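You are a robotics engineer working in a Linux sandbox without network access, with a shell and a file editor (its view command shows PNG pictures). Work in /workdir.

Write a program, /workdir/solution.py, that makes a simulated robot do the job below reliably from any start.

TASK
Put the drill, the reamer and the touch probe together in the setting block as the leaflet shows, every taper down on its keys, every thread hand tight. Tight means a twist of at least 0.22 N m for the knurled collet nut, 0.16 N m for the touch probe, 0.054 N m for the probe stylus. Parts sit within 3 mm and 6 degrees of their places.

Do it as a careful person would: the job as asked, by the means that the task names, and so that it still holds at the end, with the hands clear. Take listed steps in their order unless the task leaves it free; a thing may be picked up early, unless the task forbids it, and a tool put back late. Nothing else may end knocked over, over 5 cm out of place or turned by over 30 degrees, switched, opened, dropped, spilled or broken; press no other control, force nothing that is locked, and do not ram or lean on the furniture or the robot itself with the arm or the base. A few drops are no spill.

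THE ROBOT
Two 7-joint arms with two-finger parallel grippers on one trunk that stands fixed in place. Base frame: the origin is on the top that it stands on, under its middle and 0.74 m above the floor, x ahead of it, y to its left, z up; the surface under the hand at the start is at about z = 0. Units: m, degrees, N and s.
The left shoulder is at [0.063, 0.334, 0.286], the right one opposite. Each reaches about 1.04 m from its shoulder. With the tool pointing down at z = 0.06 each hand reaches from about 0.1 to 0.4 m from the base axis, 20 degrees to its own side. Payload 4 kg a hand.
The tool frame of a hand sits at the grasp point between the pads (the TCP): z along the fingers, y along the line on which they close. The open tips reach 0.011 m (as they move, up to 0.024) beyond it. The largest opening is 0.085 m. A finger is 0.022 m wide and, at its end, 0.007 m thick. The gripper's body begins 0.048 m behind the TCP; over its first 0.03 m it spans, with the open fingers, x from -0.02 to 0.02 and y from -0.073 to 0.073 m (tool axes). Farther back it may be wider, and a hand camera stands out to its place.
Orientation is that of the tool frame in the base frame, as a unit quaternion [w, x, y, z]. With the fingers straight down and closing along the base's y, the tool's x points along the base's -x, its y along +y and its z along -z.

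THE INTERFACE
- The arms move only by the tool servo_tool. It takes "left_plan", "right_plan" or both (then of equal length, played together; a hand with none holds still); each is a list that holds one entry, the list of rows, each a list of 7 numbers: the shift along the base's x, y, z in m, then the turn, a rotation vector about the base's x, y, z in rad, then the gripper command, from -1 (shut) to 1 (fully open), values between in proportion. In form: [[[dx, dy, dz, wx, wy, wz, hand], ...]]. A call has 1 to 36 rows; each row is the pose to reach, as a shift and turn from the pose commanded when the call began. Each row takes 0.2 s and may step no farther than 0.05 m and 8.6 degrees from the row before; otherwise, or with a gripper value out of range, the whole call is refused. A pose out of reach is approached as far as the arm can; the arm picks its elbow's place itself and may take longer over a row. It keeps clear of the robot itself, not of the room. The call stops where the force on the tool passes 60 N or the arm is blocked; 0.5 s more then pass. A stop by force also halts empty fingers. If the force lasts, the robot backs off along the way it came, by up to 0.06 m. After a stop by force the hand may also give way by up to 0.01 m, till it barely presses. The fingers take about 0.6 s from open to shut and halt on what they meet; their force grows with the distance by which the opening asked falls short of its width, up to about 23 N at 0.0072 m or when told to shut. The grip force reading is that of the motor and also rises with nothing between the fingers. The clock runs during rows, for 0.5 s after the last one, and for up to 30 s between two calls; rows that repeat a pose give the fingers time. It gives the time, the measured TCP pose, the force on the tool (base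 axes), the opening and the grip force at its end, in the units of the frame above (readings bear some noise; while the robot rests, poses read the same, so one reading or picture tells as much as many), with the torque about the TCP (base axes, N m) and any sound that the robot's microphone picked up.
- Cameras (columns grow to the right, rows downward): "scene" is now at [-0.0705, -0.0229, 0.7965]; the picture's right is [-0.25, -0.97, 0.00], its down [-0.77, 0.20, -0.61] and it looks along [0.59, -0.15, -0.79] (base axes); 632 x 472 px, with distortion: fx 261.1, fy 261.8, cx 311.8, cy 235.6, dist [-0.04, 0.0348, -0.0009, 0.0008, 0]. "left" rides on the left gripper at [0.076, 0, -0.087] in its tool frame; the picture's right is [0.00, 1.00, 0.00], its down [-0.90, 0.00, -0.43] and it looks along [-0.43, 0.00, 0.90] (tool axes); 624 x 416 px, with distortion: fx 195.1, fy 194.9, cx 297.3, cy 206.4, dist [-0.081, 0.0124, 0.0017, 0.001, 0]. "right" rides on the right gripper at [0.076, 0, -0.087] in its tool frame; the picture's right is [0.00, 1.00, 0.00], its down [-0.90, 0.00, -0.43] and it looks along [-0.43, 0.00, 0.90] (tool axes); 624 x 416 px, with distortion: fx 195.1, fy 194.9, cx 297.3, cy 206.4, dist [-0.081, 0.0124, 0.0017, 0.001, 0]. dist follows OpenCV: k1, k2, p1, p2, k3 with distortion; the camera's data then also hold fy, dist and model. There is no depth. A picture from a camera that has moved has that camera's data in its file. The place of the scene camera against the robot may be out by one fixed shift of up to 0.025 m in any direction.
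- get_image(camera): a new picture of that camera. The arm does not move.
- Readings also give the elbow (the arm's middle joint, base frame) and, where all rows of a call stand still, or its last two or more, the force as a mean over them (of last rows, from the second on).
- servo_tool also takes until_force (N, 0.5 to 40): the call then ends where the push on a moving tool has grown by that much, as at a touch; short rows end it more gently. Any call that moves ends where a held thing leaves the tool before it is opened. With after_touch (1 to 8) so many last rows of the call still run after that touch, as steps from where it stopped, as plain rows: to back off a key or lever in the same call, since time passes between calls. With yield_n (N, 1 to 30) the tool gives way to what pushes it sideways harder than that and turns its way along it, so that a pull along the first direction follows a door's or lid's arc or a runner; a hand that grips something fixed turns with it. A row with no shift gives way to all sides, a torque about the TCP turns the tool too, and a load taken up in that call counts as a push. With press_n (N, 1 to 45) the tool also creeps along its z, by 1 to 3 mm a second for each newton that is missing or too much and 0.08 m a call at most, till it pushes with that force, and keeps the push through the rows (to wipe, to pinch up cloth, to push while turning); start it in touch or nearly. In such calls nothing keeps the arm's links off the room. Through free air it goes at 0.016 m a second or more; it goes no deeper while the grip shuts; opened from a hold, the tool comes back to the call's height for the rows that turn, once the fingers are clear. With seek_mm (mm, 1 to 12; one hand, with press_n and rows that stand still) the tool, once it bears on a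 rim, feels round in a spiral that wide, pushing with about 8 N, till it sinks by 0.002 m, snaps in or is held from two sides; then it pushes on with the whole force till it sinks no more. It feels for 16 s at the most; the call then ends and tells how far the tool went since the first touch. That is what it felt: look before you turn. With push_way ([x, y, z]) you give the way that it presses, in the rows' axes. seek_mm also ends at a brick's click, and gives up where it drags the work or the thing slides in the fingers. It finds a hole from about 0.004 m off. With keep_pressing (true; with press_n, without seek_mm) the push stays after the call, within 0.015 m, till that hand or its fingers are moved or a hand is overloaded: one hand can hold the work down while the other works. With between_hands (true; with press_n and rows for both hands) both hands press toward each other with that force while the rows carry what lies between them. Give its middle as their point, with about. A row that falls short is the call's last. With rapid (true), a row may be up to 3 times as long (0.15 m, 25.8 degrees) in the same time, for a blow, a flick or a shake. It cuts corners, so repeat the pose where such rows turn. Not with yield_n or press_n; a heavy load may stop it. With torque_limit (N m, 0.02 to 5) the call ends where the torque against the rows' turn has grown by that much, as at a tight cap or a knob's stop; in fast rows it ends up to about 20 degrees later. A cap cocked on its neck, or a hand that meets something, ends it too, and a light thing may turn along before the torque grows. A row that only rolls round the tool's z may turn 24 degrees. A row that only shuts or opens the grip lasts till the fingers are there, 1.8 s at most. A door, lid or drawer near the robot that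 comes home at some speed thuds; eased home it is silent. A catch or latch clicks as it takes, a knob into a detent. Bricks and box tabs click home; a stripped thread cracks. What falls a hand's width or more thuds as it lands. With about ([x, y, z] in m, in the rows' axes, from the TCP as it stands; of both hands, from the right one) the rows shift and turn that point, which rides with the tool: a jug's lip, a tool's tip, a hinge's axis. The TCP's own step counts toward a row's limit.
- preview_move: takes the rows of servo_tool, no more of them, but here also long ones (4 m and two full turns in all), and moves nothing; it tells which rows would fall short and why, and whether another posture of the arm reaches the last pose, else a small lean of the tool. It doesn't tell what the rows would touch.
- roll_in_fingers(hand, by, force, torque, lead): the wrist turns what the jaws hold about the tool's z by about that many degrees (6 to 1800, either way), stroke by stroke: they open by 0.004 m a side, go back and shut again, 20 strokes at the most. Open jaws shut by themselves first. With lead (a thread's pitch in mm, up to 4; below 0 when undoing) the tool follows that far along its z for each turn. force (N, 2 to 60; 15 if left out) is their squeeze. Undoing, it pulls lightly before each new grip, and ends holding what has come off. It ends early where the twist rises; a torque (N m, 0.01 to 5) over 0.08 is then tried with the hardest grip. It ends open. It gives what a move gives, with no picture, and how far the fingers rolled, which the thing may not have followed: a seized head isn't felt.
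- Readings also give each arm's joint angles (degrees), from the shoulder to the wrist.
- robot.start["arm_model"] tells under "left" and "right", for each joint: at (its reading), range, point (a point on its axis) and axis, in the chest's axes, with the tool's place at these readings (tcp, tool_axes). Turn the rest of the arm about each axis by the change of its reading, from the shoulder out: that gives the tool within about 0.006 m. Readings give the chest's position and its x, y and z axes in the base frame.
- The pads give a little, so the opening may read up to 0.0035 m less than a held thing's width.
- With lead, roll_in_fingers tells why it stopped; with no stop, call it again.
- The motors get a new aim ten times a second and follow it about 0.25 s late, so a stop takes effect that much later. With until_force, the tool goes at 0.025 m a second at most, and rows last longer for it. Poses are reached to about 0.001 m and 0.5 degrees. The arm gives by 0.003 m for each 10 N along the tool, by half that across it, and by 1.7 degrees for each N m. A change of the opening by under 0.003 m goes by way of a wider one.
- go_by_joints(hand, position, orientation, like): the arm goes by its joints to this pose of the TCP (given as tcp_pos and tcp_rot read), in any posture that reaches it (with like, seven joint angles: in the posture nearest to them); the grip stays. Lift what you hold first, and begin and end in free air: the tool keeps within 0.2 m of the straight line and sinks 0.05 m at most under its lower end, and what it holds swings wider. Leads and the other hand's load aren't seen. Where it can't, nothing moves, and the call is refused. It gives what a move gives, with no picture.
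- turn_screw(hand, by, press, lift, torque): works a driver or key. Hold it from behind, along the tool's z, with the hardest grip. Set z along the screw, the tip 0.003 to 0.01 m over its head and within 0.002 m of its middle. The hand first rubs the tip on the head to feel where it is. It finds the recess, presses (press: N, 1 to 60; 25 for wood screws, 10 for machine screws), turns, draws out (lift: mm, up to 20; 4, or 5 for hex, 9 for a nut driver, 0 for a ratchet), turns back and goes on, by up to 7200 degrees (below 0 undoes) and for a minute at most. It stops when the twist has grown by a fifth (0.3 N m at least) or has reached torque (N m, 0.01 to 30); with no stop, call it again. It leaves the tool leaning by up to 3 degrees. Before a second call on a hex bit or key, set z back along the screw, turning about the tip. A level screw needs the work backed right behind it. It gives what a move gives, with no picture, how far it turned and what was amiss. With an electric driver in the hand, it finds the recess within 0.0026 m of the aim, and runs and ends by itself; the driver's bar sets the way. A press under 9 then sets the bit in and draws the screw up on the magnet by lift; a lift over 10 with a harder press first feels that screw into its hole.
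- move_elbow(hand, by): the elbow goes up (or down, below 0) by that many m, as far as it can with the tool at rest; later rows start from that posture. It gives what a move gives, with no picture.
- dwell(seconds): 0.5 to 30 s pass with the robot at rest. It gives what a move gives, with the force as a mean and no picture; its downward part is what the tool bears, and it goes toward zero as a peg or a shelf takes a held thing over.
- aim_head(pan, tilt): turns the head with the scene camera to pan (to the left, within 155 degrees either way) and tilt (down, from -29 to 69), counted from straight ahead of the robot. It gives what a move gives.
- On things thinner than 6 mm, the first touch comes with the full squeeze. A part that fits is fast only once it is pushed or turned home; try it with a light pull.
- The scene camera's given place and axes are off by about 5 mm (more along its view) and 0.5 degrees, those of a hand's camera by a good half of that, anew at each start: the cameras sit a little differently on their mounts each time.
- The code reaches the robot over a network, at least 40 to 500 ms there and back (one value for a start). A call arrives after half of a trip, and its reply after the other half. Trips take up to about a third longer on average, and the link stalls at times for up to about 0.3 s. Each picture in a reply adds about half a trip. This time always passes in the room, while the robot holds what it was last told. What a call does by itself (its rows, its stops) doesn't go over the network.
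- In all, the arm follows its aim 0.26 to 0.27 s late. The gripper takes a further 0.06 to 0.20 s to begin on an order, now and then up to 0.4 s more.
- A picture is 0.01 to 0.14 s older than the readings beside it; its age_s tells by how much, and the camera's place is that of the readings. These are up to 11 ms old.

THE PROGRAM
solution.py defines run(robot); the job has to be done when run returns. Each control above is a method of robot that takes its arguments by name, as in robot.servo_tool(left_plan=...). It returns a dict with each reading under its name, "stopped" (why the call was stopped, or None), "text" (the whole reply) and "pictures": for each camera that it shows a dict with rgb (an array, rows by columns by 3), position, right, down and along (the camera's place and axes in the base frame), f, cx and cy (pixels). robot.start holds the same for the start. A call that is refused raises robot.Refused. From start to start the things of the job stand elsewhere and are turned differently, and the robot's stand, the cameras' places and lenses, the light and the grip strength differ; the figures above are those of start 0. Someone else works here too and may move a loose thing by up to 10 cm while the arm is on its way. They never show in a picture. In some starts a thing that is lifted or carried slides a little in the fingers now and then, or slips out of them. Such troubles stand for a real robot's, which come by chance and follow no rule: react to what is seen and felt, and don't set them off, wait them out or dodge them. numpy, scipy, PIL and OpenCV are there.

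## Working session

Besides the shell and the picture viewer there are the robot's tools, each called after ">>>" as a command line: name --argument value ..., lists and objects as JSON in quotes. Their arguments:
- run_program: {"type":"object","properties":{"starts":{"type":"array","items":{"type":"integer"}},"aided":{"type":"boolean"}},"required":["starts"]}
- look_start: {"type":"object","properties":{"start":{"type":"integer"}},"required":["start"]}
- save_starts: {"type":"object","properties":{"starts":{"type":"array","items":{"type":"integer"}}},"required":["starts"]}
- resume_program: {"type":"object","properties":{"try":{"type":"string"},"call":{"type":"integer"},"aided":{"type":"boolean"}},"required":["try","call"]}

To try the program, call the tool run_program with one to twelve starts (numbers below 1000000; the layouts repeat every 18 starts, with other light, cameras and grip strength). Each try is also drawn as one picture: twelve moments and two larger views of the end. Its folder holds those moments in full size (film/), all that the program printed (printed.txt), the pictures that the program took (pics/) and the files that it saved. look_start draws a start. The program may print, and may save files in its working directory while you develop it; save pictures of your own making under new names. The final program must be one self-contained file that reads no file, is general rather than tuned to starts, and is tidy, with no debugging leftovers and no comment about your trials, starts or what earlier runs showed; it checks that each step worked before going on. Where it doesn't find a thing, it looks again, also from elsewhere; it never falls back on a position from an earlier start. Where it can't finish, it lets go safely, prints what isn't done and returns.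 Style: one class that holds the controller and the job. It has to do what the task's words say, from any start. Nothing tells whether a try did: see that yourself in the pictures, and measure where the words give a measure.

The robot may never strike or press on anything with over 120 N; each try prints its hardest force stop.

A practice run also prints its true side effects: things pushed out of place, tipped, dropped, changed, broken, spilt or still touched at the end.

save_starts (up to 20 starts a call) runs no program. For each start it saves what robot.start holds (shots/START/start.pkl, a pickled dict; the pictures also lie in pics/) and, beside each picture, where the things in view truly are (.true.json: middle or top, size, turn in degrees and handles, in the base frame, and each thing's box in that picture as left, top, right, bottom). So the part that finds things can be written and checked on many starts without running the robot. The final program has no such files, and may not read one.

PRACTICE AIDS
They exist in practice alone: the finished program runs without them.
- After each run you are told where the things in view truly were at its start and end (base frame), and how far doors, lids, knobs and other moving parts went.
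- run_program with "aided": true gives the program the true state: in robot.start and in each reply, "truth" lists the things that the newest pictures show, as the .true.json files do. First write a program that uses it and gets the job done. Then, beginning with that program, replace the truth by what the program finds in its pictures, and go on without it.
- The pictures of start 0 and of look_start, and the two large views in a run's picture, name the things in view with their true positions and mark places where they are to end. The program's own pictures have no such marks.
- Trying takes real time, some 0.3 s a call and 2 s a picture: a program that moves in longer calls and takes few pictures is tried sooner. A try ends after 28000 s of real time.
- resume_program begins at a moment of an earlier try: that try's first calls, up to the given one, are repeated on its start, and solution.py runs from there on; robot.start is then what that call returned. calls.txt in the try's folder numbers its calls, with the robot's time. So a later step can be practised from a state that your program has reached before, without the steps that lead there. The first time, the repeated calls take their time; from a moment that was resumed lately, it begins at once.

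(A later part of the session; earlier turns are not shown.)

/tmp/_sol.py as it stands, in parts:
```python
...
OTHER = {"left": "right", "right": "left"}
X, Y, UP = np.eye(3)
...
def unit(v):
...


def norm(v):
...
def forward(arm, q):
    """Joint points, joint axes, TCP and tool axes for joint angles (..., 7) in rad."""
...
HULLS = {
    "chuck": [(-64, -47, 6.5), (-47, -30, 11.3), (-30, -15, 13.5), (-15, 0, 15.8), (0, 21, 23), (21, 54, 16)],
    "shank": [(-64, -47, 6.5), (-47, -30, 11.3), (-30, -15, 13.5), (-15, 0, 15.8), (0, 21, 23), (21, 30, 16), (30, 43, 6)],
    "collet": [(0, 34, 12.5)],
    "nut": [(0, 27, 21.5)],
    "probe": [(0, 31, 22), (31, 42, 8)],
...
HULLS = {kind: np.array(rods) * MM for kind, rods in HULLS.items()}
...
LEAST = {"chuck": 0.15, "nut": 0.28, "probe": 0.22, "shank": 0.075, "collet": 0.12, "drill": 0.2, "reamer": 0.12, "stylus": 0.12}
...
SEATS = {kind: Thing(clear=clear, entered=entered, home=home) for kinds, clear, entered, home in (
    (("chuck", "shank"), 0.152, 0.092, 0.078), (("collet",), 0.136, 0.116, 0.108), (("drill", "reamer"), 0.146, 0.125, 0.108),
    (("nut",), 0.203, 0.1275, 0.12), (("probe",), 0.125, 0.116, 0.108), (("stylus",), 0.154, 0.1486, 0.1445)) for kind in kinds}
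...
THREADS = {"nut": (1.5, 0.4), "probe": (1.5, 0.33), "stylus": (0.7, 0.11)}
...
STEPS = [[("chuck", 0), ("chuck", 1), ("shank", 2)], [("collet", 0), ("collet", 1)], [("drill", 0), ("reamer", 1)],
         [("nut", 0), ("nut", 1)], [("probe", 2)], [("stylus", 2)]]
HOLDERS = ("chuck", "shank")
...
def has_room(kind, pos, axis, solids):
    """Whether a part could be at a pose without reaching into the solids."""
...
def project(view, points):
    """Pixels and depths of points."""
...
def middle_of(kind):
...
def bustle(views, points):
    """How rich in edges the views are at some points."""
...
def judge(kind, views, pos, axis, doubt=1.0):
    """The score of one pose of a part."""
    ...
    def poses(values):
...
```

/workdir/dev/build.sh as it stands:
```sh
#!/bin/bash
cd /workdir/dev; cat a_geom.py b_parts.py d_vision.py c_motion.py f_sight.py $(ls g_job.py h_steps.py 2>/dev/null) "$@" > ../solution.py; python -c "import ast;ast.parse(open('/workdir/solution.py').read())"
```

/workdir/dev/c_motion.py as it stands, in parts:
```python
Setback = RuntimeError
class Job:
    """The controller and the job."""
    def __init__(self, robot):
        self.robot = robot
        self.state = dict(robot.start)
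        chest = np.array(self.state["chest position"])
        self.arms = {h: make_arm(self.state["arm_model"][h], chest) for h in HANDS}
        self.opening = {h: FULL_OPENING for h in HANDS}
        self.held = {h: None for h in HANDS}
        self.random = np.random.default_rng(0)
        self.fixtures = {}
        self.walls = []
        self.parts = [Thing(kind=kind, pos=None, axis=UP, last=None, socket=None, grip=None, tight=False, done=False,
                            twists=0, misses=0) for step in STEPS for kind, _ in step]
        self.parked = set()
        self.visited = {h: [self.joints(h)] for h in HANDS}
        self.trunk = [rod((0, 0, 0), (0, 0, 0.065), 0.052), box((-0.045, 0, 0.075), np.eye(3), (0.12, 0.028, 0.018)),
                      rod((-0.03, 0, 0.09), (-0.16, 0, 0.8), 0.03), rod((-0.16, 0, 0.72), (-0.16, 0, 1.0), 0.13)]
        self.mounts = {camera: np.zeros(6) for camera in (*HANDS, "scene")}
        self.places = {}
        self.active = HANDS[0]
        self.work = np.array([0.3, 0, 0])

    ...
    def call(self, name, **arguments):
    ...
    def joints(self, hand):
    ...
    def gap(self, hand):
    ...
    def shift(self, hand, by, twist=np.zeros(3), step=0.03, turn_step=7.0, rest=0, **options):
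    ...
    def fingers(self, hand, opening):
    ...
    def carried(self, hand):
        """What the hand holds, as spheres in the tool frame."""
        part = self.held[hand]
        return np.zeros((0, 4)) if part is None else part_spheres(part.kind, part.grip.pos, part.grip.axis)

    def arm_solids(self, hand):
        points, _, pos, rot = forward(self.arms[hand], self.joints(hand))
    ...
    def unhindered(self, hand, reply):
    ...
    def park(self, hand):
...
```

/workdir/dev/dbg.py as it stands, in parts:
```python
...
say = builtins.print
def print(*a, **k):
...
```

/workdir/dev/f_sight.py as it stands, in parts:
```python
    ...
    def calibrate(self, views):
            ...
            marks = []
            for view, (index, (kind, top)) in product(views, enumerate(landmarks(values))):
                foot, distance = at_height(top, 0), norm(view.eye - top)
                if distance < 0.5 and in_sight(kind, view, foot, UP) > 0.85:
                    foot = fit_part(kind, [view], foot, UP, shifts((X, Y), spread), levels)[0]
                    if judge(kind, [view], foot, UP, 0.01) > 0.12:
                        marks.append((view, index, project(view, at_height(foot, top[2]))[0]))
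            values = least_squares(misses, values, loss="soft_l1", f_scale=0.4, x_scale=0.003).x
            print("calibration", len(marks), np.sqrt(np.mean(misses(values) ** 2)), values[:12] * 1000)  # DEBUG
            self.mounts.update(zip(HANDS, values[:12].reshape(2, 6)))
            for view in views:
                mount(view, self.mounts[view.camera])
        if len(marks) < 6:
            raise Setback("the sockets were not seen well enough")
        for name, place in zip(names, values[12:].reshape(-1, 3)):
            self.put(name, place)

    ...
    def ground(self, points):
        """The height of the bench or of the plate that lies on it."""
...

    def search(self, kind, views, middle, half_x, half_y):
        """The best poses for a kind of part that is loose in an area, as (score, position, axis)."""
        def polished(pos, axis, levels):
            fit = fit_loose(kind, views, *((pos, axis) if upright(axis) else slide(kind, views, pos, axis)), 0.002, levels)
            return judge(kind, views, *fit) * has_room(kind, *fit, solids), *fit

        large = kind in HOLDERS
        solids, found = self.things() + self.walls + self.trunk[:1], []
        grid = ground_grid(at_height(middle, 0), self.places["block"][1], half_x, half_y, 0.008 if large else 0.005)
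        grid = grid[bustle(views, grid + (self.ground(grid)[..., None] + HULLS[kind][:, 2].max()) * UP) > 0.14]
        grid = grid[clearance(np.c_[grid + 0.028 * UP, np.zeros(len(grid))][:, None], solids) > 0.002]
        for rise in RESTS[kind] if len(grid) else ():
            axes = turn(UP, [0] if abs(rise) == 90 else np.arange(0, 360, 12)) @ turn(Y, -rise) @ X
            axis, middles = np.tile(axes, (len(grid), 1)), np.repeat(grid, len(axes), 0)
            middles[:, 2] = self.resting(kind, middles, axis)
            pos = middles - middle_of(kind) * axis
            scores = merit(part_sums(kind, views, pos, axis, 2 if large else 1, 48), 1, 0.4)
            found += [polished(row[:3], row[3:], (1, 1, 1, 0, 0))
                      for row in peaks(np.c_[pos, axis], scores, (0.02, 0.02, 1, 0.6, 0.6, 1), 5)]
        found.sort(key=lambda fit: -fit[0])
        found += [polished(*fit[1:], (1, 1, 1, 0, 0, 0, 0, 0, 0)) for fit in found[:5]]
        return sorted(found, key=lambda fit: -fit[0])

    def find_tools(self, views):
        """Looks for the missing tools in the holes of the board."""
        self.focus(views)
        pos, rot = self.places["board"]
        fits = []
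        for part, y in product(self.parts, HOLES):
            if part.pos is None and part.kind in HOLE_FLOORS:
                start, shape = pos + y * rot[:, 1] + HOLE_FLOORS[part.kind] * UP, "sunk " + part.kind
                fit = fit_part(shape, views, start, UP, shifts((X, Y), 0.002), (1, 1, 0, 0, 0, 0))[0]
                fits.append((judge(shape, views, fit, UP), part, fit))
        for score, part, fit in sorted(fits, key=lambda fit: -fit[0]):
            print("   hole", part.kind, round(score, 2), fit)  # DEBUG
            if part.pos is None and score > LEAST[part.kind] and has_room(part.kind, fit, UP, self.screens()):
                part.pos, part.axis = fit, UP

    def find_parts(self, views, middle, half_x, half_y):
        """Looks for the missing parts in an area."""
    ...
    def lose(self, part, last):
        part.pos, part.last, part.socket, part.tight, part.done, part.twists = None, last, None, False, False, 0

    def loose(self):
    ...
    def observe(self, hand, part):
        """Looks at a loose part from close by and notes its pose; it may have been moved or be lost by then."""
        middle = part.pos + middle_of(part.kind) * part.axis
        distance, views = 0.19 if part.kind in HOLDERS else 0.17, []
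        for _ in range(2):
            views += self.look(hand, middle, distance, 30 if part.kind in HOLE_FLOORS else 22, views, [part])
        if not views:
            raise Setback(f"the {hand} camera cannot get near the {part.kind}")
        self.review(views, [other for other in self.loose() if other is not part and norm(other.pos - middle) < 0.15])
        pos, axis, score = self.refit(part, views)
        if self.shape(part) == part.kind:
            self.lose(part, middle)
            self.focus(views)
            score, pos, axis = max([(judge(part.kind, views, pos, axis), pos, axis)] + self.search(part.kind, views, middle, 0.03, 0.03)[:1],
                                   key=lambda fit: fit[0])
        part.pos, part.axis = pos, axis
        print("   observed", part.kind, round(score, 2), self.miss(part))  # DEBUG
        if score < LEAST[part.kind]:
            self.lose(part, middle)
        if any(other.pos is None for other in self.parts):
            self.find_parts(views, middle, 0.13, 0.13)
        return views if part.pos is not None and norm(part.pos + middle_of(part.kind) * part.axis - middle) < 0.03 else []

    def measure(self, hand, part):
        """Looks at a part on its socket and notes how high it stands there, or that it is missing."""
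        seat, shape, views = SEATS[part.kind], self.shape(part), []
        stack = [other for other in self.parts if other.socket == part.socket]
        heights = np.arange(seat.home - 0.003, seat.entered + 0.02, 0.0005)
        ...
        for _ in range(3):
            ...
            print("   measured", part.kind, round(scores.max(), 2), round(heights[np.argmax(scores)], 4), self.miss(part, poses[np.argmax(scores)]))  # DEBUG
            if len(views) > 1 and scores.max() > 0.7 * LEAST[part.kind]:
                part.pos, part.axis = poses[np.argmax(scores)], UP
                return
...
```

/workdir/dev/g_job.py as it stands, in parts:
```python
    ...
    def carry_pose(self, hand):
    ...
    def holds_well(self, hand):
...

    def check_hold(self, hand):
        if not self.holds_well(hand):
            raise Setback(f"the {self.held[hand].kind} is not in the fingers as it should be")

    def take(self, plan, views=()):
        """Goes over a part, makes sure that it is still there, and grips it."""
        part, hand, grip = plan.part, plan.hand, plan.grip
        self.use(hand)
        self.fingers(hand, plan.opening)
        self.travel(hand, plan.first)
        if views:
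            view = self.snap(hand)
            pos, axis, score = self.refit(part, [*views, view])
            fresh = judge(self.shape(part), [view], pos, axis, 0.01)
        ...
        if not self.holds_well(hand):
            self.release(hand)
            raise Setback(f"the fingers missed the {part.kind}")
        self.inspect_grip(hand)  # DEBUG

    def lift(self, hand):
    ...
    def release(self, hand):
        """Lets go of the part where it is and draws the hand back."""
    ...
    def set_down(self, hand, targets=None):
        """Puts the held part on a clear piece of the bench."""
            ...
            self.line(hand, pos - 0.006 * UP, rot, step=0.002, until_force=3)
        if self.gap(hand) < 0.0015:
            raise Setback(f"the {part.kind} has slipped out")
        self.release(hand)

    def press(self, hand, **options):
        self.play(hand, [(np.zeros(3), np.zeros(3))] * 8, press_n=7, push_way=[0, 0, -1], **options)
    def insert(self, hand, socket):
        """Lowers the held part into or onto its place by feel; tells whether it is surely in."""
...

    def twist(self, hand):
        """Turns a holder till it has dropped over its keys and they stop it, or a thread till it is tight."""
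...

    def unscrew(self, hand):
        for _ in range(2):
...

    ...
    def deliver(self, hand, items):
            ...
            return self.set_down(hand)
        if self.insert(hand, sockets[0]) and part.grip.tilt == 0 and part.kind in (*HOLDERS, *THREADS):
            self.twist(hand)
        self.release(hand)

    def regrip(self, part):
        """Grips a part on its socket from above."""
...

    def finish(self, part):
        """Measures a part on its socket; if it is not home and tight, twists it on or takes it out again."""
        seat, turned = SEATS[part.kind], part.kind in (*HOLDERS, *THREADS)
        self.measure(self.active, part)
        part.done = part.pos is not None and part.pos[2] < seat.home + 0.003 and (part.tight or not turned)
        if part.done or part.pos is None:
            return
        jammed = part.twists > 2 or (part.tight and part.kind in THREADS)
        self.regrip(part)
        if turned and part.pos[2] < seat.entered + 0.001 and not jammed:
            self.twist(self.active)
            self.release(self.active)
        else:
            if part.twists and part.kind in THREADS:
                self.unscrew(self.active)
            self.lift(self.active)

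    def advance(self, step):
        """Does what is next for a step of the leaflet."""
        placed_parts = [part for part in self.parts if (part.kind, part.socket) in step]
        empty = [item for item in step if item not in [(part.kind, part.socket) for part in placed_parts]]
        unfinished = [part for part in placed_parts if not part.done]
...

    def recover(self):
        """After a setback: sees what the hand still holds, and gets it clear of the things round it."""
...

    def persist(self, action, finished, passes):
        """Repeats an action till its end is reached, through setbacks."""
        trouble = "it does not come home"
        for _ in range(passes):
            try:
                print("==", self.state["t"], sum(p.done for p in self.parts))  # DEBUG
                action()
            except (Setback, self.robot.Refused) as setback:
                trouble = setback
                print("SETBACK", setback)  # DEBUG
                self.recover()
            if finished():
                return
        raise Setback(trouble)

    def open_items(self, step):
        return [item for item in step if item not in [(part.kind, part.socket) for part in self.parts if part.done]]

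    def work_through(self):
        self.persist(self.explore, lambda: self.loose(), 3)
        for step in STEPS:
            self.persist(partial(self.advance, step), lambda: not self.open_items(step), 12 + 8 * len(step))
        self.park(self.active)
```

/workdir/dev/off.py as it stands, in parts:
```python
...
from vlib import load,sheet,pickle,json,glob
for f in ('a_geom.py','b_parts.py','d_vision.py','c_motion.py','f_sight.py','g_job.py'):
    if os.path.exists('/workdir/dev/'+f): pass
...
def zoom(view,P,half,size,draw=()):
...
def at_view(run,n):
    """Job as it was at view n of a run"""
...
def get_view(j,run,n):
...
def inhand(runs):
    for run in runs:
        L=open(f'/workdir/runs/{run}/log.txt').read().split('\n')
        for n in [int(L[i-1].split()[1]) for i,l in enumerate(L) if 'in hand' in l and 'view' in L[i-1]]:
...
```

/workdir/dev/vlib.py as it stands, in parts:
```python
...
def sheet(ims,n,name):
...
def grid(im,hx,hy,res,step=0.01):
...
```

```bash
cd /workdir/dev; cp g_job.py /tmp/g_job.021; cp f_sight.py /tmp/f_sight.021; python - <<'E'
def sub(f,a,b,n=1):
    s=open(f).read(); assert s.count(a)>=1,(f,a); assert n!=1 or s.count(a)==1,(f,a,s.count(a)); open(f,'w').write(s.replace(a,b))
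F='f_sight.py'
sub(F,'''    def search(self, kind, views, middle, half_x, half_y):''','''    def belief(self, kind, pos):
        """What the sight of a part counts for at a place; less each time the fingers have found none there."""
        return 0.75 ** sum(other == kind and norm(place - pos) < 0.02 for other, place in self.fumbles)

    def search(self, kind, views, middle, half_x, half_y):''')
sub(F,"return judge(kind, views, *fit) * has_room(kind, *fit, solids), *fit","return judge(kind, views, *fit) * has_room(kind, *fit, solids) * self.belief(kind, fit[0]), *fit")
sub(F,"grid = grid[bustle(views, grid + (self.ground(grid)[..., None] + HULLS[kind][:, 2].max()) * UP) > 0.14]",
 "edges = bustle(views, grid + (self.ground(grid)[..., None] + HULLS[kind][:, 2].max()) * UP)\n        grid = grid[(edges > 0.08) & (ndimage.maximum_filter(edges, 5) > 0.14)]")
sub(F,"fits.append((judge(shape, views, fit, UP), part, fit))","fits.append((judge(shape, views, fit, UP) * self.belief(part.kind, fit), part, fit))")
sub(F,'''        part.pos, part.last, part.socket, part.tight, part.done, part.twists = None, last, None, False, False, 0
''','''        part.pos, part.last = None, last
        self.unseat(part)

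    def unseat(self, part):
        part.socket, part.tight, part.done, part.tries, part.rolled = None, False, False, 0, 0
''')
sub(F,'''        middle = part.pos + middle_of(part.kind) * part.axis
        distance, views''','''        middle, before = part.pos + middle_of(part.kind) * part.axis, part.axis
        distance, views''')
sub(F,'''            score, pos, axis = max([(judge(part.kind, views, pos, axis), pos, axis)] + self.search(part.kind, views, middle, 0.03, 0.03)[:1],
                                   key=lambda fit: fit[0])
        part.pos''','''            fits = [(judge(part.kind, views, pos, axis) * self.belief(part.kind, pos), pos, axis)]
            score, pos, axis = max(fits + self.search(part.kind, views, middle, 0.03, 0.03), key=lambda fit: fit[0])
        else:
            score *= self.belief(part.kind, pos)
        part.pos''')
sub(F,'''        return views if part.pos is not None and norm(part.pos + middle_of(part.kind) * part.axis - middle) < 0.03 else []''',
'''        there = part.pos is not None and norm(part.pos + middle_of(part.kind) * part.axis - middle) < 0.03
        return views if there and part.axis @ before > 0.7 else []''')
sub(F,"if len(views) > 1 and scores.max() > 0.7 * LEAST[part.kind]:","if len(views) > 1 and scores.max() * self.belief(part.kind, poses[np.argmax(scores)]) > 0.7 * LEAST[part.kind]:")
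C='c_motion.py'
sub(C,"twists=0, misses=0) for step in STEPS for kind, _ in step]","tries=0, rolled=0, misses=0) for step in STEPS for kind, _ in step]\n        self.fumbles = []")
G='g_job.py'
sub(G,'''    def check_hold(self, hand):
        if not self.holds_well(hand):
            raise Setback(f"the {self.held[hand].kind} is not in the fingers as it should be")
''','''    def check_hold(self, hand):
        if self.gap(hand) < 0.0015:
            raise Setback(f"the {self.held[hand].kind} has slipped out")

    def fumble(self, hand, why):
        """Lets go of what is not the part as it was seen, and counts that part as missing."""
        part = self.held[hand]
        place = part.pos
        self.fumbles.append((part.kind, place))
        self.release(hand)
        self.lose(part, place)
        raise Setback(f"the {part.kind} {why}")
''')
sub(G,'''            self.release(hand)
            raise Setback(f"the fingers missed the {part.kind}")
''','''            self.fumble(hand, "is not between the fingers")
''')
sub(G,'''        part = self.held[hand]
        part.socket, part.tight, part.twists = None, False, 0
        self.unhindered(hand, self.shift(hand, 0.03 * UP, step=0.005, until_force=25))
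        self.unhindered''','''        if self.shift(hand, 0.03 * UP, step=0.005, until_force=25)["stopped"] and self.gap(hand) > 0.0015:
            self.fumble(hand, "is stuck")
        self.unseat(self.held[hand])
        self.check_hold(hand)
        self.unhindered''')
sub(G,'''        if self.gap(hand) < 0.0015:
            raise Setback(f"the {part.kind} has slipped out")
        self.release(hand)

    def press''','''        self.check_hold(hand)
        self.release(hand)

    def press''')
sub(G,'''            if self.gap(hand) < 0.0015:
                raise Setback(f"the {part.kind} has slipped out")
            print("   foot"''','''            self.check_hold(hand)
            print("   foot"''')
s=open(G).read()
a=s.index('    def twist(self, hand):'); b=s.index('    def unscrew')
s=s[:a]+'''    def fasten(self, hand):
        """Turns a holder till it drops over its keys and they stop it, turns a thread tight, or presses a part home."""
        part = self.held[hand]
        part.tries += 1
        if part.kind in HOLDERS:
            reply = self.shift(hand, np.zeros(3), -np.radians(180) * UP, press_n=6, torque_limit=0.15)
            part.tight = "torque" in (reply["stopped"] or "")
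        elif part.kind in THREADS:
            pitch, torque = THREADS[part.kind]
            for _ in range(2):
                reply = self.call("roll_in_fingers", hand=hand, by=900, lead=pitch, torque=torque)
                self.opening[hand] = self.gap(hand)
                part.rolled += reply["fingers rolled"]
                part.tight = "torque asked" in (reply["stopped"] or "")
                if reply["stopped"]:
                    break
        else:
            self.press(hand)
            part.tight = True

'''+s[b:]
s=s.replace('''        part = self.held[hand]
        sockets = [socket''','''        part = self.held[hand]
        self.check_hold(hand)
        sockets = [socket''')
s=s.replace('''        if self.insert(hand, sockets[0]) and part.grip.tilt == 0 and part.kind in (*HOLDERS, *THREADS):
            self.twist(hand)
''','''        if self.insert(hand, sockets[0]) and (part.grip.tilt == 0 or part.kind not in (*HOLDERS, *THREADS)):
            self.fasten(hand)
''')
a=s.index('    def finish(self'); b=s.index('    def advance')
s=s[:a]+'''    def finish(self, part):
        """Measures a part on its socket; if it is not home and tight, fastens it further or takes it out again."""
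        seat = SEATS[part.kind]
        self.measure(self.active, part)
        if part.pos is None:
            return
        home = part.pos[2] < seat.home + 0.003 and (part.kind not in THREADS or part.rolled > 700)
        part.done = home and part.tight
        if part.done:
            return
        jammed = part.tries > 2 or (part.tight and part.kind in THREADS)
        self.regrip(part)
        if part.pos[2] < seat.entered + 0.001 and not jammed:
            self.fasten(self.active)
            self.release(self.active)
        else:
            if part.rolled:
                self.unscrew(self.active)
            self.lift(self.active)

'''+s[b:]
a=s.index('    def persist(')
s=s[:a]+'''    def persist(self, action, finished, passes):
        """Repeats an action till its end is reached, through setbacks; returns what stands in the way, or None."""
        trouble = None
        for _ in range(passes):
            try:
                print("==", self.state["t"], sum(p.done for p in self.parts))  # DEBUG
                if trouble:
                    self.recover()
                trouble = None
                action()
                if finished():
                    return None
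            except (Setback, self.robot.Refused, ValueError) as setback:
                trouble = setback
                print("SETBACK", setback, "" if type(setback) is Setback else traceback.format_exc())  # DEBUG
        return trouble or "it does not come right"

    def open_items(self, step):
        return [item for item in step if item not in [(part.kind, part.socket) for part in self.parts if part.done]]

    def withdraw(self):
        """Sets down what the hand still holds and raises both arms."""
        self.recover()
        if self.held[self.active]:
            self.set_down(self.active)
        for hand in (self.active, OTHER[self.active]) if "block" in self.places else ():
            self.park(hand)

    def work_through(self):
        """Does the steps of the leaflet in their order, gets the hands clear and tells how it went."""
        trouble = self.persist(self.explore, self.loose, 3)
        for step in STEPS:
            if not trouble:
                trouble = self.persist(partial(self.advance, step), lambda: not self.open_items(step), 14 + 10 * len(step))
        stuck = self.persist(self.withdraw, lambda: True, 4)
        if trouble:
            left = [f"{kind} on socket {socket + 1}" for step in STEPS for kind, socket in self.open_items(step)]
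            print(f"Not done ({trouble}): {', '.join(left)}.")
        else:
            print("All parts are seated and the threads are tight.")
        if stuck:
            print(f"The hands are not clear ({stuck}).")
'''
open(G,'w').write(s)
E
cat > h_run.txt <<'E'


def run(robot):
    Job(robot).work_through()
E
cat > inj.py <<'E'

_rng=np.random.default_rng()
_run_joints=Job.run_joints
def _dropping(self,hand,goal):
    part=self.held[hand]
    if part is not None and part.kind in DROP and not getattr(part,'dropped',0) and _rng.random()<0.7:
        part.dropped=1
        arm,start=self.arms[hand],self.joints(hand); mid=start+_rng.uniform(0.1,0.85)*(goal-start)
        _run_joints(self,hand,mid)
        v=unit(forward(arm,mid+0.02*(goal-start))[2]-forward(arm,mid)[2])
        print('INJECT drop',part.kind,self.carry_pose(hand)[0].round(3),self.carry_pose(hand)[1].round(2))
        self.opening[hand]=part.grip.width+0.012
        self.shift(hand,0.04*v,step=0.014); self.fingers(hand,0)
        raise Setback('injected')
    _run_joints(self,hand,goal)
Job.run_joints=_dropping
_lift=Job.lift
def _sliding(self,hand):
    _lift(self,hand); part=self.held[hand]
    if part.kind in SLID and not getattr(part,'slid',0):
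        part.slid=1; a=_rng.uniform(0,2*np.pi); d=_rng.uniform(0.003,0.007)*np.array([np.cos(a),0,np.sin(a)])
        part.grip.pos=part.grip.pos+d; print('INJECT slide',part.kind,d)
Job.lift=_sliding
E
printf '\nDROP=("chuck","shank","collet","drill","reamer","nut","probe","stylus"); SLID=()\n' > cfg_drop.py
printf '\nSLID=("chuck","shank","collet","drill","reamer","nut","probe","stylus"); DROP=()\n' > cfg_slide.py
cat > e9.py <<'E'

def run(robot):
    j=Job(robot)
    t=time.process_time()
    try: j.work_through()
    except Exception: say(traceback.format_exc()[-700:])
    L=open('log.txt').read()
    say('done',sum(p.done for p in j.parts),'cpu',round(time.process_time()-t),'setbacks',L.count('SETBACK'),L.strip().split('\n')[-1][:200])
E
grep -n "twist\b\|twists" g_job.py f_sight.py | head; grep -h "TIGHT\|torque asked" ../runs/021_start0/log.txt | head -1 | cut -c1-400
cat > t23.py <<'E'
from off import *
for run in sys.argv[1:]:
    L=open(f'/workdir/runs/{run}/log.txt').read(); n=int(L[:L.index('calibration')].split('view ')[-1].split()[0])
    j=at_view(run,n+1); views=[get_view(j,run,i) for i in range(2,n+1)]
    j.state['truth']=[t for v in views for t in v.truth]
    for p in j.parts: p.pos=None
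    t=time.process_time(); j.find_parts(views,j.work,.55,.33); print(run,'cpu',time.process_time()-t,[p.kind for p in j.parts if p.pos is None])
E
python t23.py 021_start0 | grep -v hole
```

```text
g_job.py:5:        """The best way for a hand to come to a part with a grip, and to move it or else to twist it."""
   #478 t1133.4 l roll_in_fingers {'by': 900,'lead': 1.5,'torque': 0.4} -> [273.6,-152.1,154.2] F[-0.1,-1.5,0.7] Mz-0.02 o64.9 {'stopped': 'the twist at the wrist rose to the torque asked for','fingers rolled': 214.0,'strokes': 3}
   found chuck 0.23 err [1.9, 0.3, -0.1] tilt 89/88
   found chuck 0.23 err [1.1, 1.8, -0.4] tilt 90/89
   found nut 0.51 err [0.0, 0.0, -0.5] tilt 0/0
   found nut 0.47 err [0.5, -0.0, -0.5] tilt 0/0
   found probe 0.39 err [0.3, -0.3, 0.0] tilt 0/0
   found shank 0.12 err [0.8, -0.1, 1.3] tilt 74/75
   found collet 0.31 err [0.6, -0.8, 0.0] tilt 0/0
   found collet 0.22 err [0.2, -0.7, 0.0] tilt 0/0
021_start0 cpu 58.710133661 []
```

```bash
cd /workdir/dev; python - <<'E'
s=open('g_job.py').read()
a='''        for _ in range(2):
            if self.call("roll_in_fingers", hand=hand, by=-900, lead=-THREADS[self.held[hand].kind][0])["stopped"]:
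                break
'''
b='''        pitch, torque = THREADS[self.held[hand].kind]
        for _ in range(2):
            if self.call("roll_in_fingers", hand=hand, by=-900, lead=-pitch, torque=1.5 * torque)["stopped"]:
                break
'''
assert a in s; open('g_job.py','w').write(s.replace(a,b))
E
./build.sh dbg.py inj.py cfg_drop.py e9.py
```

```text
(no output)
```

>>> run_program --starts '[1,2,3,4]' --aided true

```text
start 1: the program ran to its end; ended at 6216 s after 2058 calls; force stops 0; side effects: none; picture: runs/022_start1/film.png
truly, at the start (base frame, m): collet chuck middle [0.279, -0.034, 0.022], turned 151.0 degrees; collet middle [0.344, -0.229, 0.017], turned -37.0 degrees; collet chuck middle [0.418, -0.06, 0.023], turned 138.0 degrees; collet middle [0.138, -0.202, 0.017], turned 2.0 degrees; twist drill middle [0.552, -0.342, 0.049], turned -19.0 degrees; reamer middle [0.533, -0.399, 0.042], turned -19.0 degrees; probe shank middle [0.371, 0.14, 0.018], turned -69.0 degrees; knurled collet nut middle [0.309, -0.315, 0.014], turned 99.0 degrees; knurled collet nut middle [0.4, -0.509, 0.014], turned 89.0 degrees; touch probe middle [0.186, -0.295, 0.021], turned -110.0 degrees; probe stylus middle [0.513, -0.456, 0.043], turned -19.0 degrees; tool board middle [0.532, -0.399, 0.011], turned -19.0 degrees; taper carrier middle [0.246, 0.039, 0.037], turned -71.0 degrees
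truly, at the end (base frame, m): collet chuck middle [0.378, -0.187, 0.073], turned -46.0 degrees; collet middle [0.344, -0.229, 0.017], turned -37.0 degrees; collet chuck middle [0.307, -0.117, 0.073], turned -45.0 degrees; collet middle [0.138, -0.202, 0.017], turned 2.0 degrees; twist drill middle [0.552, -0.342, 0.049], turned -19.0 degrees; reamer middle [0.533, -0.399, 0.042], turned -19.0 degrees; probe shank middle [0.41, 0.254, 0.018], turned -141.0 degrees; knurled collet nut middle [0.309, -0.315, 0.014], turned 99.0 degrees; knurled collet nut middle [0.4, -0.509, 0.014], turned 89.0 degrees; touch probe middle [0.186, -0.295, 0.021], turned -110.0 degrees; probe stylus middle [0.513, -0.456, 0.043], turned -19.0 degrees
done 2 cpu 944 setbacks 23 Not done (the right arm finds no way): shank on socket 3, collet on socket 1, collet on socket 2, drill on socket 1, reamer on socket 2, nut on socket 1, nut on socket 2, probe on socket 3, stylus on

start 2: the program ran to its end; ended at 3300 s after 1319 calls; force stops 0; side effects: tl chuck was dropped, not set down; tl chuck was dropped, not set down; tl collet was dropped, not set down; tl probe shank was dropped, not set down; picture: runs/022_start2/film.png
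truly, at the start (base frame, m): collet chuck middle [0.286, -0.015, 0.023], turned -168.0 degrees; collet middle [0.08, -0.201, 0.017], turned -78.0 degrees; collet chuck middle [0.45, -0.078, 0.023], turned 130.0 degrees; collet middle [0.391, 0.051, 0.017], turned 112.0 degrees; twist drill middle [0.572, -0.375, 0.049], turned -43.0 degrees; reamer middle [0.53, -0.419, 0.042], turned -43.0 degrees; probe shank middle [0.381, -0.093, 0.018], turned -70.0 degrees; knurled collet nut middle [0.332, -0.274, 0.014], turned 128.0 degrees; knurled collet nut middle [0.389, -0.35, 0.014], turned 171.0 degrees; touch probe middle [0.318, -0.485, 0.021], turned -48.0 degrees; probe stylus middle [0.489, -0.463, 0.043], turned -43.0 degrees; leaflet middle [0.763, -0.218, 0.133], turned -47.0 degrees; tool board middle [0.53, -0.419, 0.011], turned -43.0 degrees
truly, at the end (base frame, m): collet chuck middle [0.379, -0.187, 0.073], turned -45.0 degrees; collet middle [0.237, 0.002, 0.019], turned -14.0 degrees; collet chuck middle [0.308, -0.117, 0.073], turned -43.0 degrees; collet middle [0.379, -0.187, 0.125], turned 55.0 degrees; twist drill middle [0.307, -0.116, 0.153], turned 33.0 degrees; reamer middle [0.416, -0.245, 0.017], turned -7.0 degrees; probe shank middle [0.449, -0.258, 0.068], turned 137.0 degrees; knurled collet nut middle [0.332, -0.274, 0.014], turned 128.0 degrees; knurled collet nut middle [0.389, -0.35, 0.014], turned 171.0 degrees; touch probe middle [0.318, -0.485, 0.021], turned -48.0 degrees; probe stylus middle [0.489, -0.462, 0.043], turned -43.0 degrees
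done 6 cpu 676 setbacks 41 Not done (the reamer cannot be gripped where it is): reamer on socket 2, nut on socket 1, nut on socket 2, probe on socket 3, stylus on socket 3.

start 3: the program ran to its end; ended at 3562 s after 1183 calls; force stops 0; side effects: tl nut was dropped, not set down; tl nut was dropped, not set down; tl probe shank was dropped, not set down; tl chuck was dropped, not set down; picture: runs/022_start3/film.png
truly, at the start (base frame, m): collet chuck middle [0.069, -0.183, 0.023], turned 170.0 degrees; collet middle [0.492, -0.015, 0.017], turned 20.0 degrees; collet chuck middle [0.268, -0.255, 0.023], turned 87.0 degrees; collet middle [0.131, -0.292, 0.017], turned 32.0 degrees; twist drill middle [0.581, -0.378, 0.049], turned -39.0 degrees; reamer middle [0.544, -0.424, 0.042], turned -39.0 degrees; probe shank middle [0.294, 0.214, 0.019], turned -26.0 degrees; knurled collet nut middle [0.408, -0.09, 0.014], turned -73.0 degrees; knurled collet nut middle [0.502, -0.188, 0.014], turned -132.0 degrees; touch probe middle [0.261, -0.3, 0.021], turned -116.0 degrees; probe stylus middle [0.506, -0.471, 0.043], turned -39.0 degrees; tool board middle [0.544, -0.424, 0.011], turned -39.0 degrees; taper carrier middle [0.198, 0.051, 0.037], turned -55.0 degrees
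truly, at the end (base frame, m): collet chuck middle [0.378, -0.188, 0.073], turned 137.0 degrees; collet middle [0.307, -0.116, 0.125], turned -13.0 degrees; collet chuck middle [0.307, -0.116, 0.073], turned -47.0 degrees; collet middle [0.379, -0.188, 0.125], turned -148.0 degrees; twist drill middle [0.307, -0.116, 0.153], turned -94.0 degrees; reamer middle [0.378, -0.188, 0.146], turned -104.0 degrees; probe shank middle [0.449, -0.258, 0.068], turned -46.0 degrees; knurled collet nut middle [0.378, -0.188, 0.133], turned -20.0 degrees; knurled collet nut middle [0.307, -0.116, 0.133], turned -100.0 degrees; touch probe middle [0.449, -0.258, 0.129], turned -149.0 degrees; probe stylus middle [0.449, -0.258, 0.172], turned 4.0 degrees
done 11 cpu 370 setbacks 14 All parts are seated and the threads are tight.

start 4: the program ran to its end; ended at 4369 s after 1722 calls; force stops 0; side effects: tl nut was dropped, not set down; tl chuck was dropped, not set down; tl chuck was dropped, not set down; tl nut was dropped, not set down; tl probe shank was dropped, not set down; picture: runs/022_start4/film.png
truly, at the start (base frame, m): collet chuck middle [0.376, 0.449, 0.023], turned -2.0 degrees; collet middle [0.084, 0.073, 0.017], turned -156.0 degrees; collet chuck middle [0.217, 0.26, 0.023], turned -39.0 degrees; collet middle [0.184, 0.305, 0.017], turned -160.0 degrees; twist drill middle [0.334, -0.056, 0.049], turned -115.0 degrees; reamer middle [0.279, -0.031, 0.042], turned -115.0 degrees; probe shank middle [0.412, 0.638, 0.019], turned 18.0 degrees; knurled collet nut middle [0.413, 0.194, 0.014], turned 142.0 degrees; knurled collet nut middle [0.152, 0.244, 0.014], turned -30.0 degrees; touch probe middle [0.062, 0.199, 0.021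], turned -52.0 degrees; probe stylus middle [0.225, -0.006, 0.043], turned -115.0 degrees; leaflet middle [0.557, -0.029, 0.133], turned -90.0 degrees; tool board middle [0.279, -0.031, 0.011], turned -115.0 degrees; taper carrier middle [0.29, 0.553, 0.037], turned -101.0 degrees
truly, at the end (base frame, m): collet chuck middle [0.285, 0.35, 0.073], turned -91.0 degrees; collet middle [0.285, 0.249, 0.125], turned -159.0 degrees; collet chuck middle [0.285, 0.25, 0.073], turned -89.0 degrees; collet middle [0.285, 0.35, 0.125], turned 176.0 degrees; twist drill middle [0.286, 0.35, 0.153], turned -158.0 degrees; reamer middle [0.285, 0.249, 0.146], turned -69.0 degrees; probe shank middle [0.285, 0.15, 0.068], turned 91.0 degrees; knurled collet nut middle [0.285, 0.25, 0.133], turned 126.0 degrees; knurled collet nut middle [0.285, 0.35, 0.133], turned -35.0 degrees; touch probe middle [0.285, 0.15, 0.129], turned 131.0 degrees; probe stylus middle [0.465, 0.28, 0.006], turned -165.0 degrees
done 10 cpu 478 setbacks 14 Not done (it does not come right): stylus on socket 3.
```

```bash
cd /workdir/runs; cat > /workdir/dev/brief.sh <<'E'
#!/bin/bash
# brief.sh RUN [from] [to]: short story of a run
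awk -v a=${2:-0} -v b=${3:-1e9} '/^== /{t=$2} t>=a && t<=b' /workdir/runs/$1/log.txt | grep '^== \|SETBACK\|INJECT\|found\|plan \|observed\|measured\|!!\|Error' | sed -E 's/^ +//; s/stopped.*the held thing left.*/SLIP/; s/^== ([0-9]+)\.[0-9] [0-9]+/@\1/; s/\.[0-9]([],])/\1/g; s/, /,/g; s/plan_//; s/ tilt / /; s/observed/obs/; s/measured/meas/; s/SETBACK/!/' | cut -c1-110 | uniq | tr '\n' ';'; echo
E
chmod +x /workdir/dev/brief.sh; /workdir/dev/brief.sh 022_start1 | cut -c1-5000
```

```text
@0;found chuck 0.28 err [-1,-1,0] 91/89;found chuck 0.19 err [-1,-1,0] 84/82;found nut 0.51 err [-0,0,-0] 0/0;found nut 0.48 err [-0,-0,-0] 0/0;found probe 0.45 err [-1,-0,0] 0/0;found shank 0.09 err [0,0,5] 90/75;found collet 0.37 err [-0,0,0] 0/0;found collet 0.32 err [-1,-0,0] 0/0;@101;obs chuck 0.27 err [-1,-1,0] 91/89;plan chuck right 65 0.012 0.6 0.066 2.2 seat;@163;INJECT drop chuck [ 0.391 -0.087  0.112] [0.47 0.88 0.04];! injected ;@168;found chuck 0.27 err [0,-1,0] 90/88;obs chuck 0.26 err [0,-1,0] 90/88;plan chuck right 75 0.012 0.9 0.066 4.7 seat;@239;@265;meas chuck 0.38 0.0835 err [-0,0,-0] 0/0;meas chuck 0.41 0.083 err [-0,0,-1] 0/0;#108 t299.1 r 26r [0,0,0] 180d {'press_n': 6,'torque_limit': 0.15} -> [306,-117,131] F[0,0,0] Mz-0.02 o31.3 {';@302;meas chuck 0.38 0.0775 err [-0,0,-0] 0/0;meas chuck 0.39 0.077 err [-0,0,-1] 0/0;@315;obs chuck 0.22 err [-0,-0,0] 83/82;plan chuck right 75 0.012 2.3 0.066 8.2 seat;@355;INJECT drop chuck [ 0.283 -0.029  0.143] [0.43 0.89 0.15];! injected ;@360;found chuck 0.22 err [-0,-0,-0] 75/74;obs chuck 0.22 err [-0,-0,-0] 74/74;plan chuck right 75 0.012 0.9 0.066 4.9 seat;@422;@447;meas chuck 0.29 0.084 err [0,-0,0] 0/0;meas chuck 0.28 0.083 err [0,-0,-1] 0/0;#184 t487.8 r 26r [0,0,0] 180d {'press_n': 6,'torque_limit': 0.15} -> [376,-187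,129] F[0,-0,-0] Mz-0.01 o31.7 ;@491;meas chuck 0.34 0.0775 err [-0,-0,-0] 0/0;meas chuck 0.37 0.077 err [-0,-0,-1] 0/0;@504;obs shank 0.13 err [0,0,1] 75/75;plan shank right 55 0.012 0.0 0.066 1.2 seat;@542;INJECT drop shank [0.372 0.099 0.17 ] [-0.27  0.9   0.34];! injected ;@548;meas shank -0.01 0.0875 err [41,-521,66] 74/75;meas shank 0.0 0.1105 err [41,-521,89] 74/75;meas shank 0.0 0.102 err [41,-521,81] 74/75;found shank 0.08 err [-16,6,1] 76/75;obs shank 0.07 err [-36,-27,5] 90/75;@699;meas shank 0.03 0.1105 err [29,-518,92] 90/75;meas shank 0.04 0.1105 err [29,-518,92] 90/75;meas shank 0.03 0.105 err [29,-518,87] 90/75;meas shank 0.02 0.1085 err [29,-518,90] 90/75;meas shank 0.03 0.1085 err [29,-518,90] 90/75;! the shank was not found ;@1023;meas shank 0.04 0.1005 err [29,-518,82] 90/75;meas shank 0.05 0.1055 err [29,-518,87] 90/75;meas shank 0.04 0.1055 err [29,-518,87] 90/75;meas shank 0.01 0.1075 err [29,-518,89] 90/75;meas shank 0.02 0.108 err [29,-518,90] 90/75;! the shank was not found ;@1348;meas shank 0.03 0.1105 err [29,-518,92] 90/75;meas shank 0.04 0.105 err [29,-518,87] 90/75;meas shank 0.01 0.088 err [29,-518,70] 90/75;meas shank 0.01 0.108 err [29,-518,90] 90/75;meas shank 0.03 0.109 err [29,-518,91] 90/75;! the shank was not found ;@1671;meas shank 0.03 0.112 err [29,-518,94] 90/75;meas shank 0.05 0.1065 err [29,-518,88] 90/75;meas shank 0.05 0.1105 err [29,-518,92] 90/75;meas shank 0.04 0.1085 err [29,-518,90] 90/75;meas shank 0.03 0.1045 err [29,-518,86] 90/75;meas shank 0.03 0.108 err [29,-518,90] 90/75;! the shank was not found ;@2013;meas shank 0.04 0.1115 err [29,-518,93] 90/75;meas shank 0.04 0.111 err [29,-518,93] 90/75;meas shank 0.04 0.112 err [29,-518,94] 90/75;meas shank 0.02 0.1075 err [29,-518,89] 90/75;meas shank 0.01 0.108 err [29,-518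,90] 90/75;meas shank 0.03 0.1085 err [29,-518,90] 90/75;! the shank was not found ;@2331;meas shank 0.03 0.0865 err [29,-518,68] 90/75;meas shank 0.02 0.1055 err [29,-518,87] 90/75;meas shank 0.01 0.112 err [29,-518,94] 90/75;meas shank 0.02 0.109 err [29,-518,91] 90/75;meas shank 0.01 0.1085 err [29,-518,90] 90/75;meas shank 0.02 0.108 err [29,-518,90] 90/75;! the shank was not found ;@2651;meas shank 0.03 0.1105 err [29,-518,92] 90/75;meas shank 0.06 0.11 err [29,-518,92] 90/75;@2692;meas shank 0.05 0.112 err [38,-512,83] 0/75;meas shank 0.03 0.1095 err [38,-512,81] 0/75;meas shank 0.04 0.108 err [38,-512,79] 0/75;@2718;meas shank 0.04 0.1005 err [38,-512,72] 0/75;meas shank 0.04 0.1115 err [38,-512,83] 0/75;meas shank 0.04 0.112 err [38,-512,83] 0/75;meas shank 0.03 0.1075 err [38,-512,79] 0/75;meas shank 0.02 0.1075 err [38,-512,79] 0/75;meas shank 0.0 0.107 err [38,-512,78] 0/75;! the shank was not found ;@3033;meas shank 0.03 0.1 err [38,-512,71] 0/75;meas shank 0.04 0.1085 err [38,-512,80] 0/75;meas shank 0.04 0.112 err [38,-512,83] 0/75;meas shank 0.03 0.1085 err [38,-512,80] 0/75;meas shank 0.02 0.1075 err [38,-512,79] 0/75;meas shank -0.0 0.1075 err [38,-512,79] 0/75;! the shank was not found ;@3348;meas shank 0.06 0.0995 err [38,-512,71] 0/75;meas shank 0.05 0.1095 err [38,-512,81] 0/75;meas shank 0.05 0.1105 err [38,-512,82] 0/75;meas shank 0.06 0.1035 err [38,-512,75] 0/75;meas shank 0.04 0.0975 err [38,-512,69] 0/75;meas shank 0.02 0.0975 err [38,-512,69] 0/75;! the shank was not found ;@3679;meas shank 0.03 0.11 err [38,-512,81] 0/75;meas shank 0.04 0.11 err [38,-512,81] 0/75;meas shank 0.03 0.1105 err [38,-512,82] 0/75;meas shank 0.06 0.104 err [38,-512,75] 0/75;meas shank 0.03 0.104 err [38,-512,75] 0/75;meas shank 0.02 0.108 err [38,-512,79] 0/75;! the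 shank was not found ;@4003;meas shank 0.03 0.111 err [38,-512,82] 0/75;meas shank 0.04 0.
```

```bash
cd /workdir/dev; sed -i "s/| grep '^== /| grep -v '^   #' | grep '^== /" brief.sh; awk '/^== 548/{f=1} /^== 699/{f=0} f' ../runs/022_start1/log.txt | grep -v '^   #' | tr '\n' ';' | sed 's/   //g' | cut -c1-1500; cat > t24.py <<'E'
from off import *
run,a,b=sys.argv[1],int(sys.argv[2]),int(sys.argv[3]); p=np.array(eval(sys.argv[4]))
j=at_view(run,b); ims=[]
for i in range(a,b+1):
    v=get_view(j,run,i); uv,d=project(v,p)
    if d>0.05 and 10<uv[0]<614 and 10<uv[1]<406:
        im=zoom(v,p,float(sys.argv[5]) if len(sys.argv)>5 else 0.11,300); cv2.putText(im,f'{i} {d:.2f}',(3,14),0,.5,(0,0,255)); ims.append(im)
sheet(ims[-8:],4,'a')
E

```

```text
== 548.4 2;view 58 right;view 59 right;view 60 right;view 61 right;carrier [ 0.2437  0.0389 -1.2403] 0.7535568900833378;leaflet [ 0.7836 -0.2719 -0.5972] 0.20817218929340675;board [ 0.5313 -0.3991 -0.3199] 0.4254825480086333;view 62 right;measured shank -0.01 0.0875 err [41.9, -521.6, 66.6] tilt 74/75;view 63 right;measured shank 0.0 0.1105 err [41.9, -521.6, 89.6] tilt 74/75;view 64 right;measured shank 0.0 0.102 err [41.9, -521.6, 81.1] tilt 74/75;view 65 right;view 66 right;view 67 right;view 68 right;view 69 right;view 70 right;view 71 left;view 72 left;view 73 left;view 74 left;view 75 left;view 76 left;carrier [ 0.2422  0.0372 -1.2471] 0.8327275559972749;leaflet [ 0.7793 -0.2889 -0.6831] 0.6585891952110317;board [ 0.5321 -0.3988 -0.3222] 0.7399061319140338;review collet 0.28;review collet 0.32;review drill 0.61;review reamer 0.39;review nut 0.54;review probe 0.47;review stylus 0.34;found shank 0.08 err [-16.3, 6.1, 1.7] tilt 76/75;view 77 left;view 78 left;observed shank 0.07 err [-36.4, -27.6, 5.7] tilt 90/75;
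```

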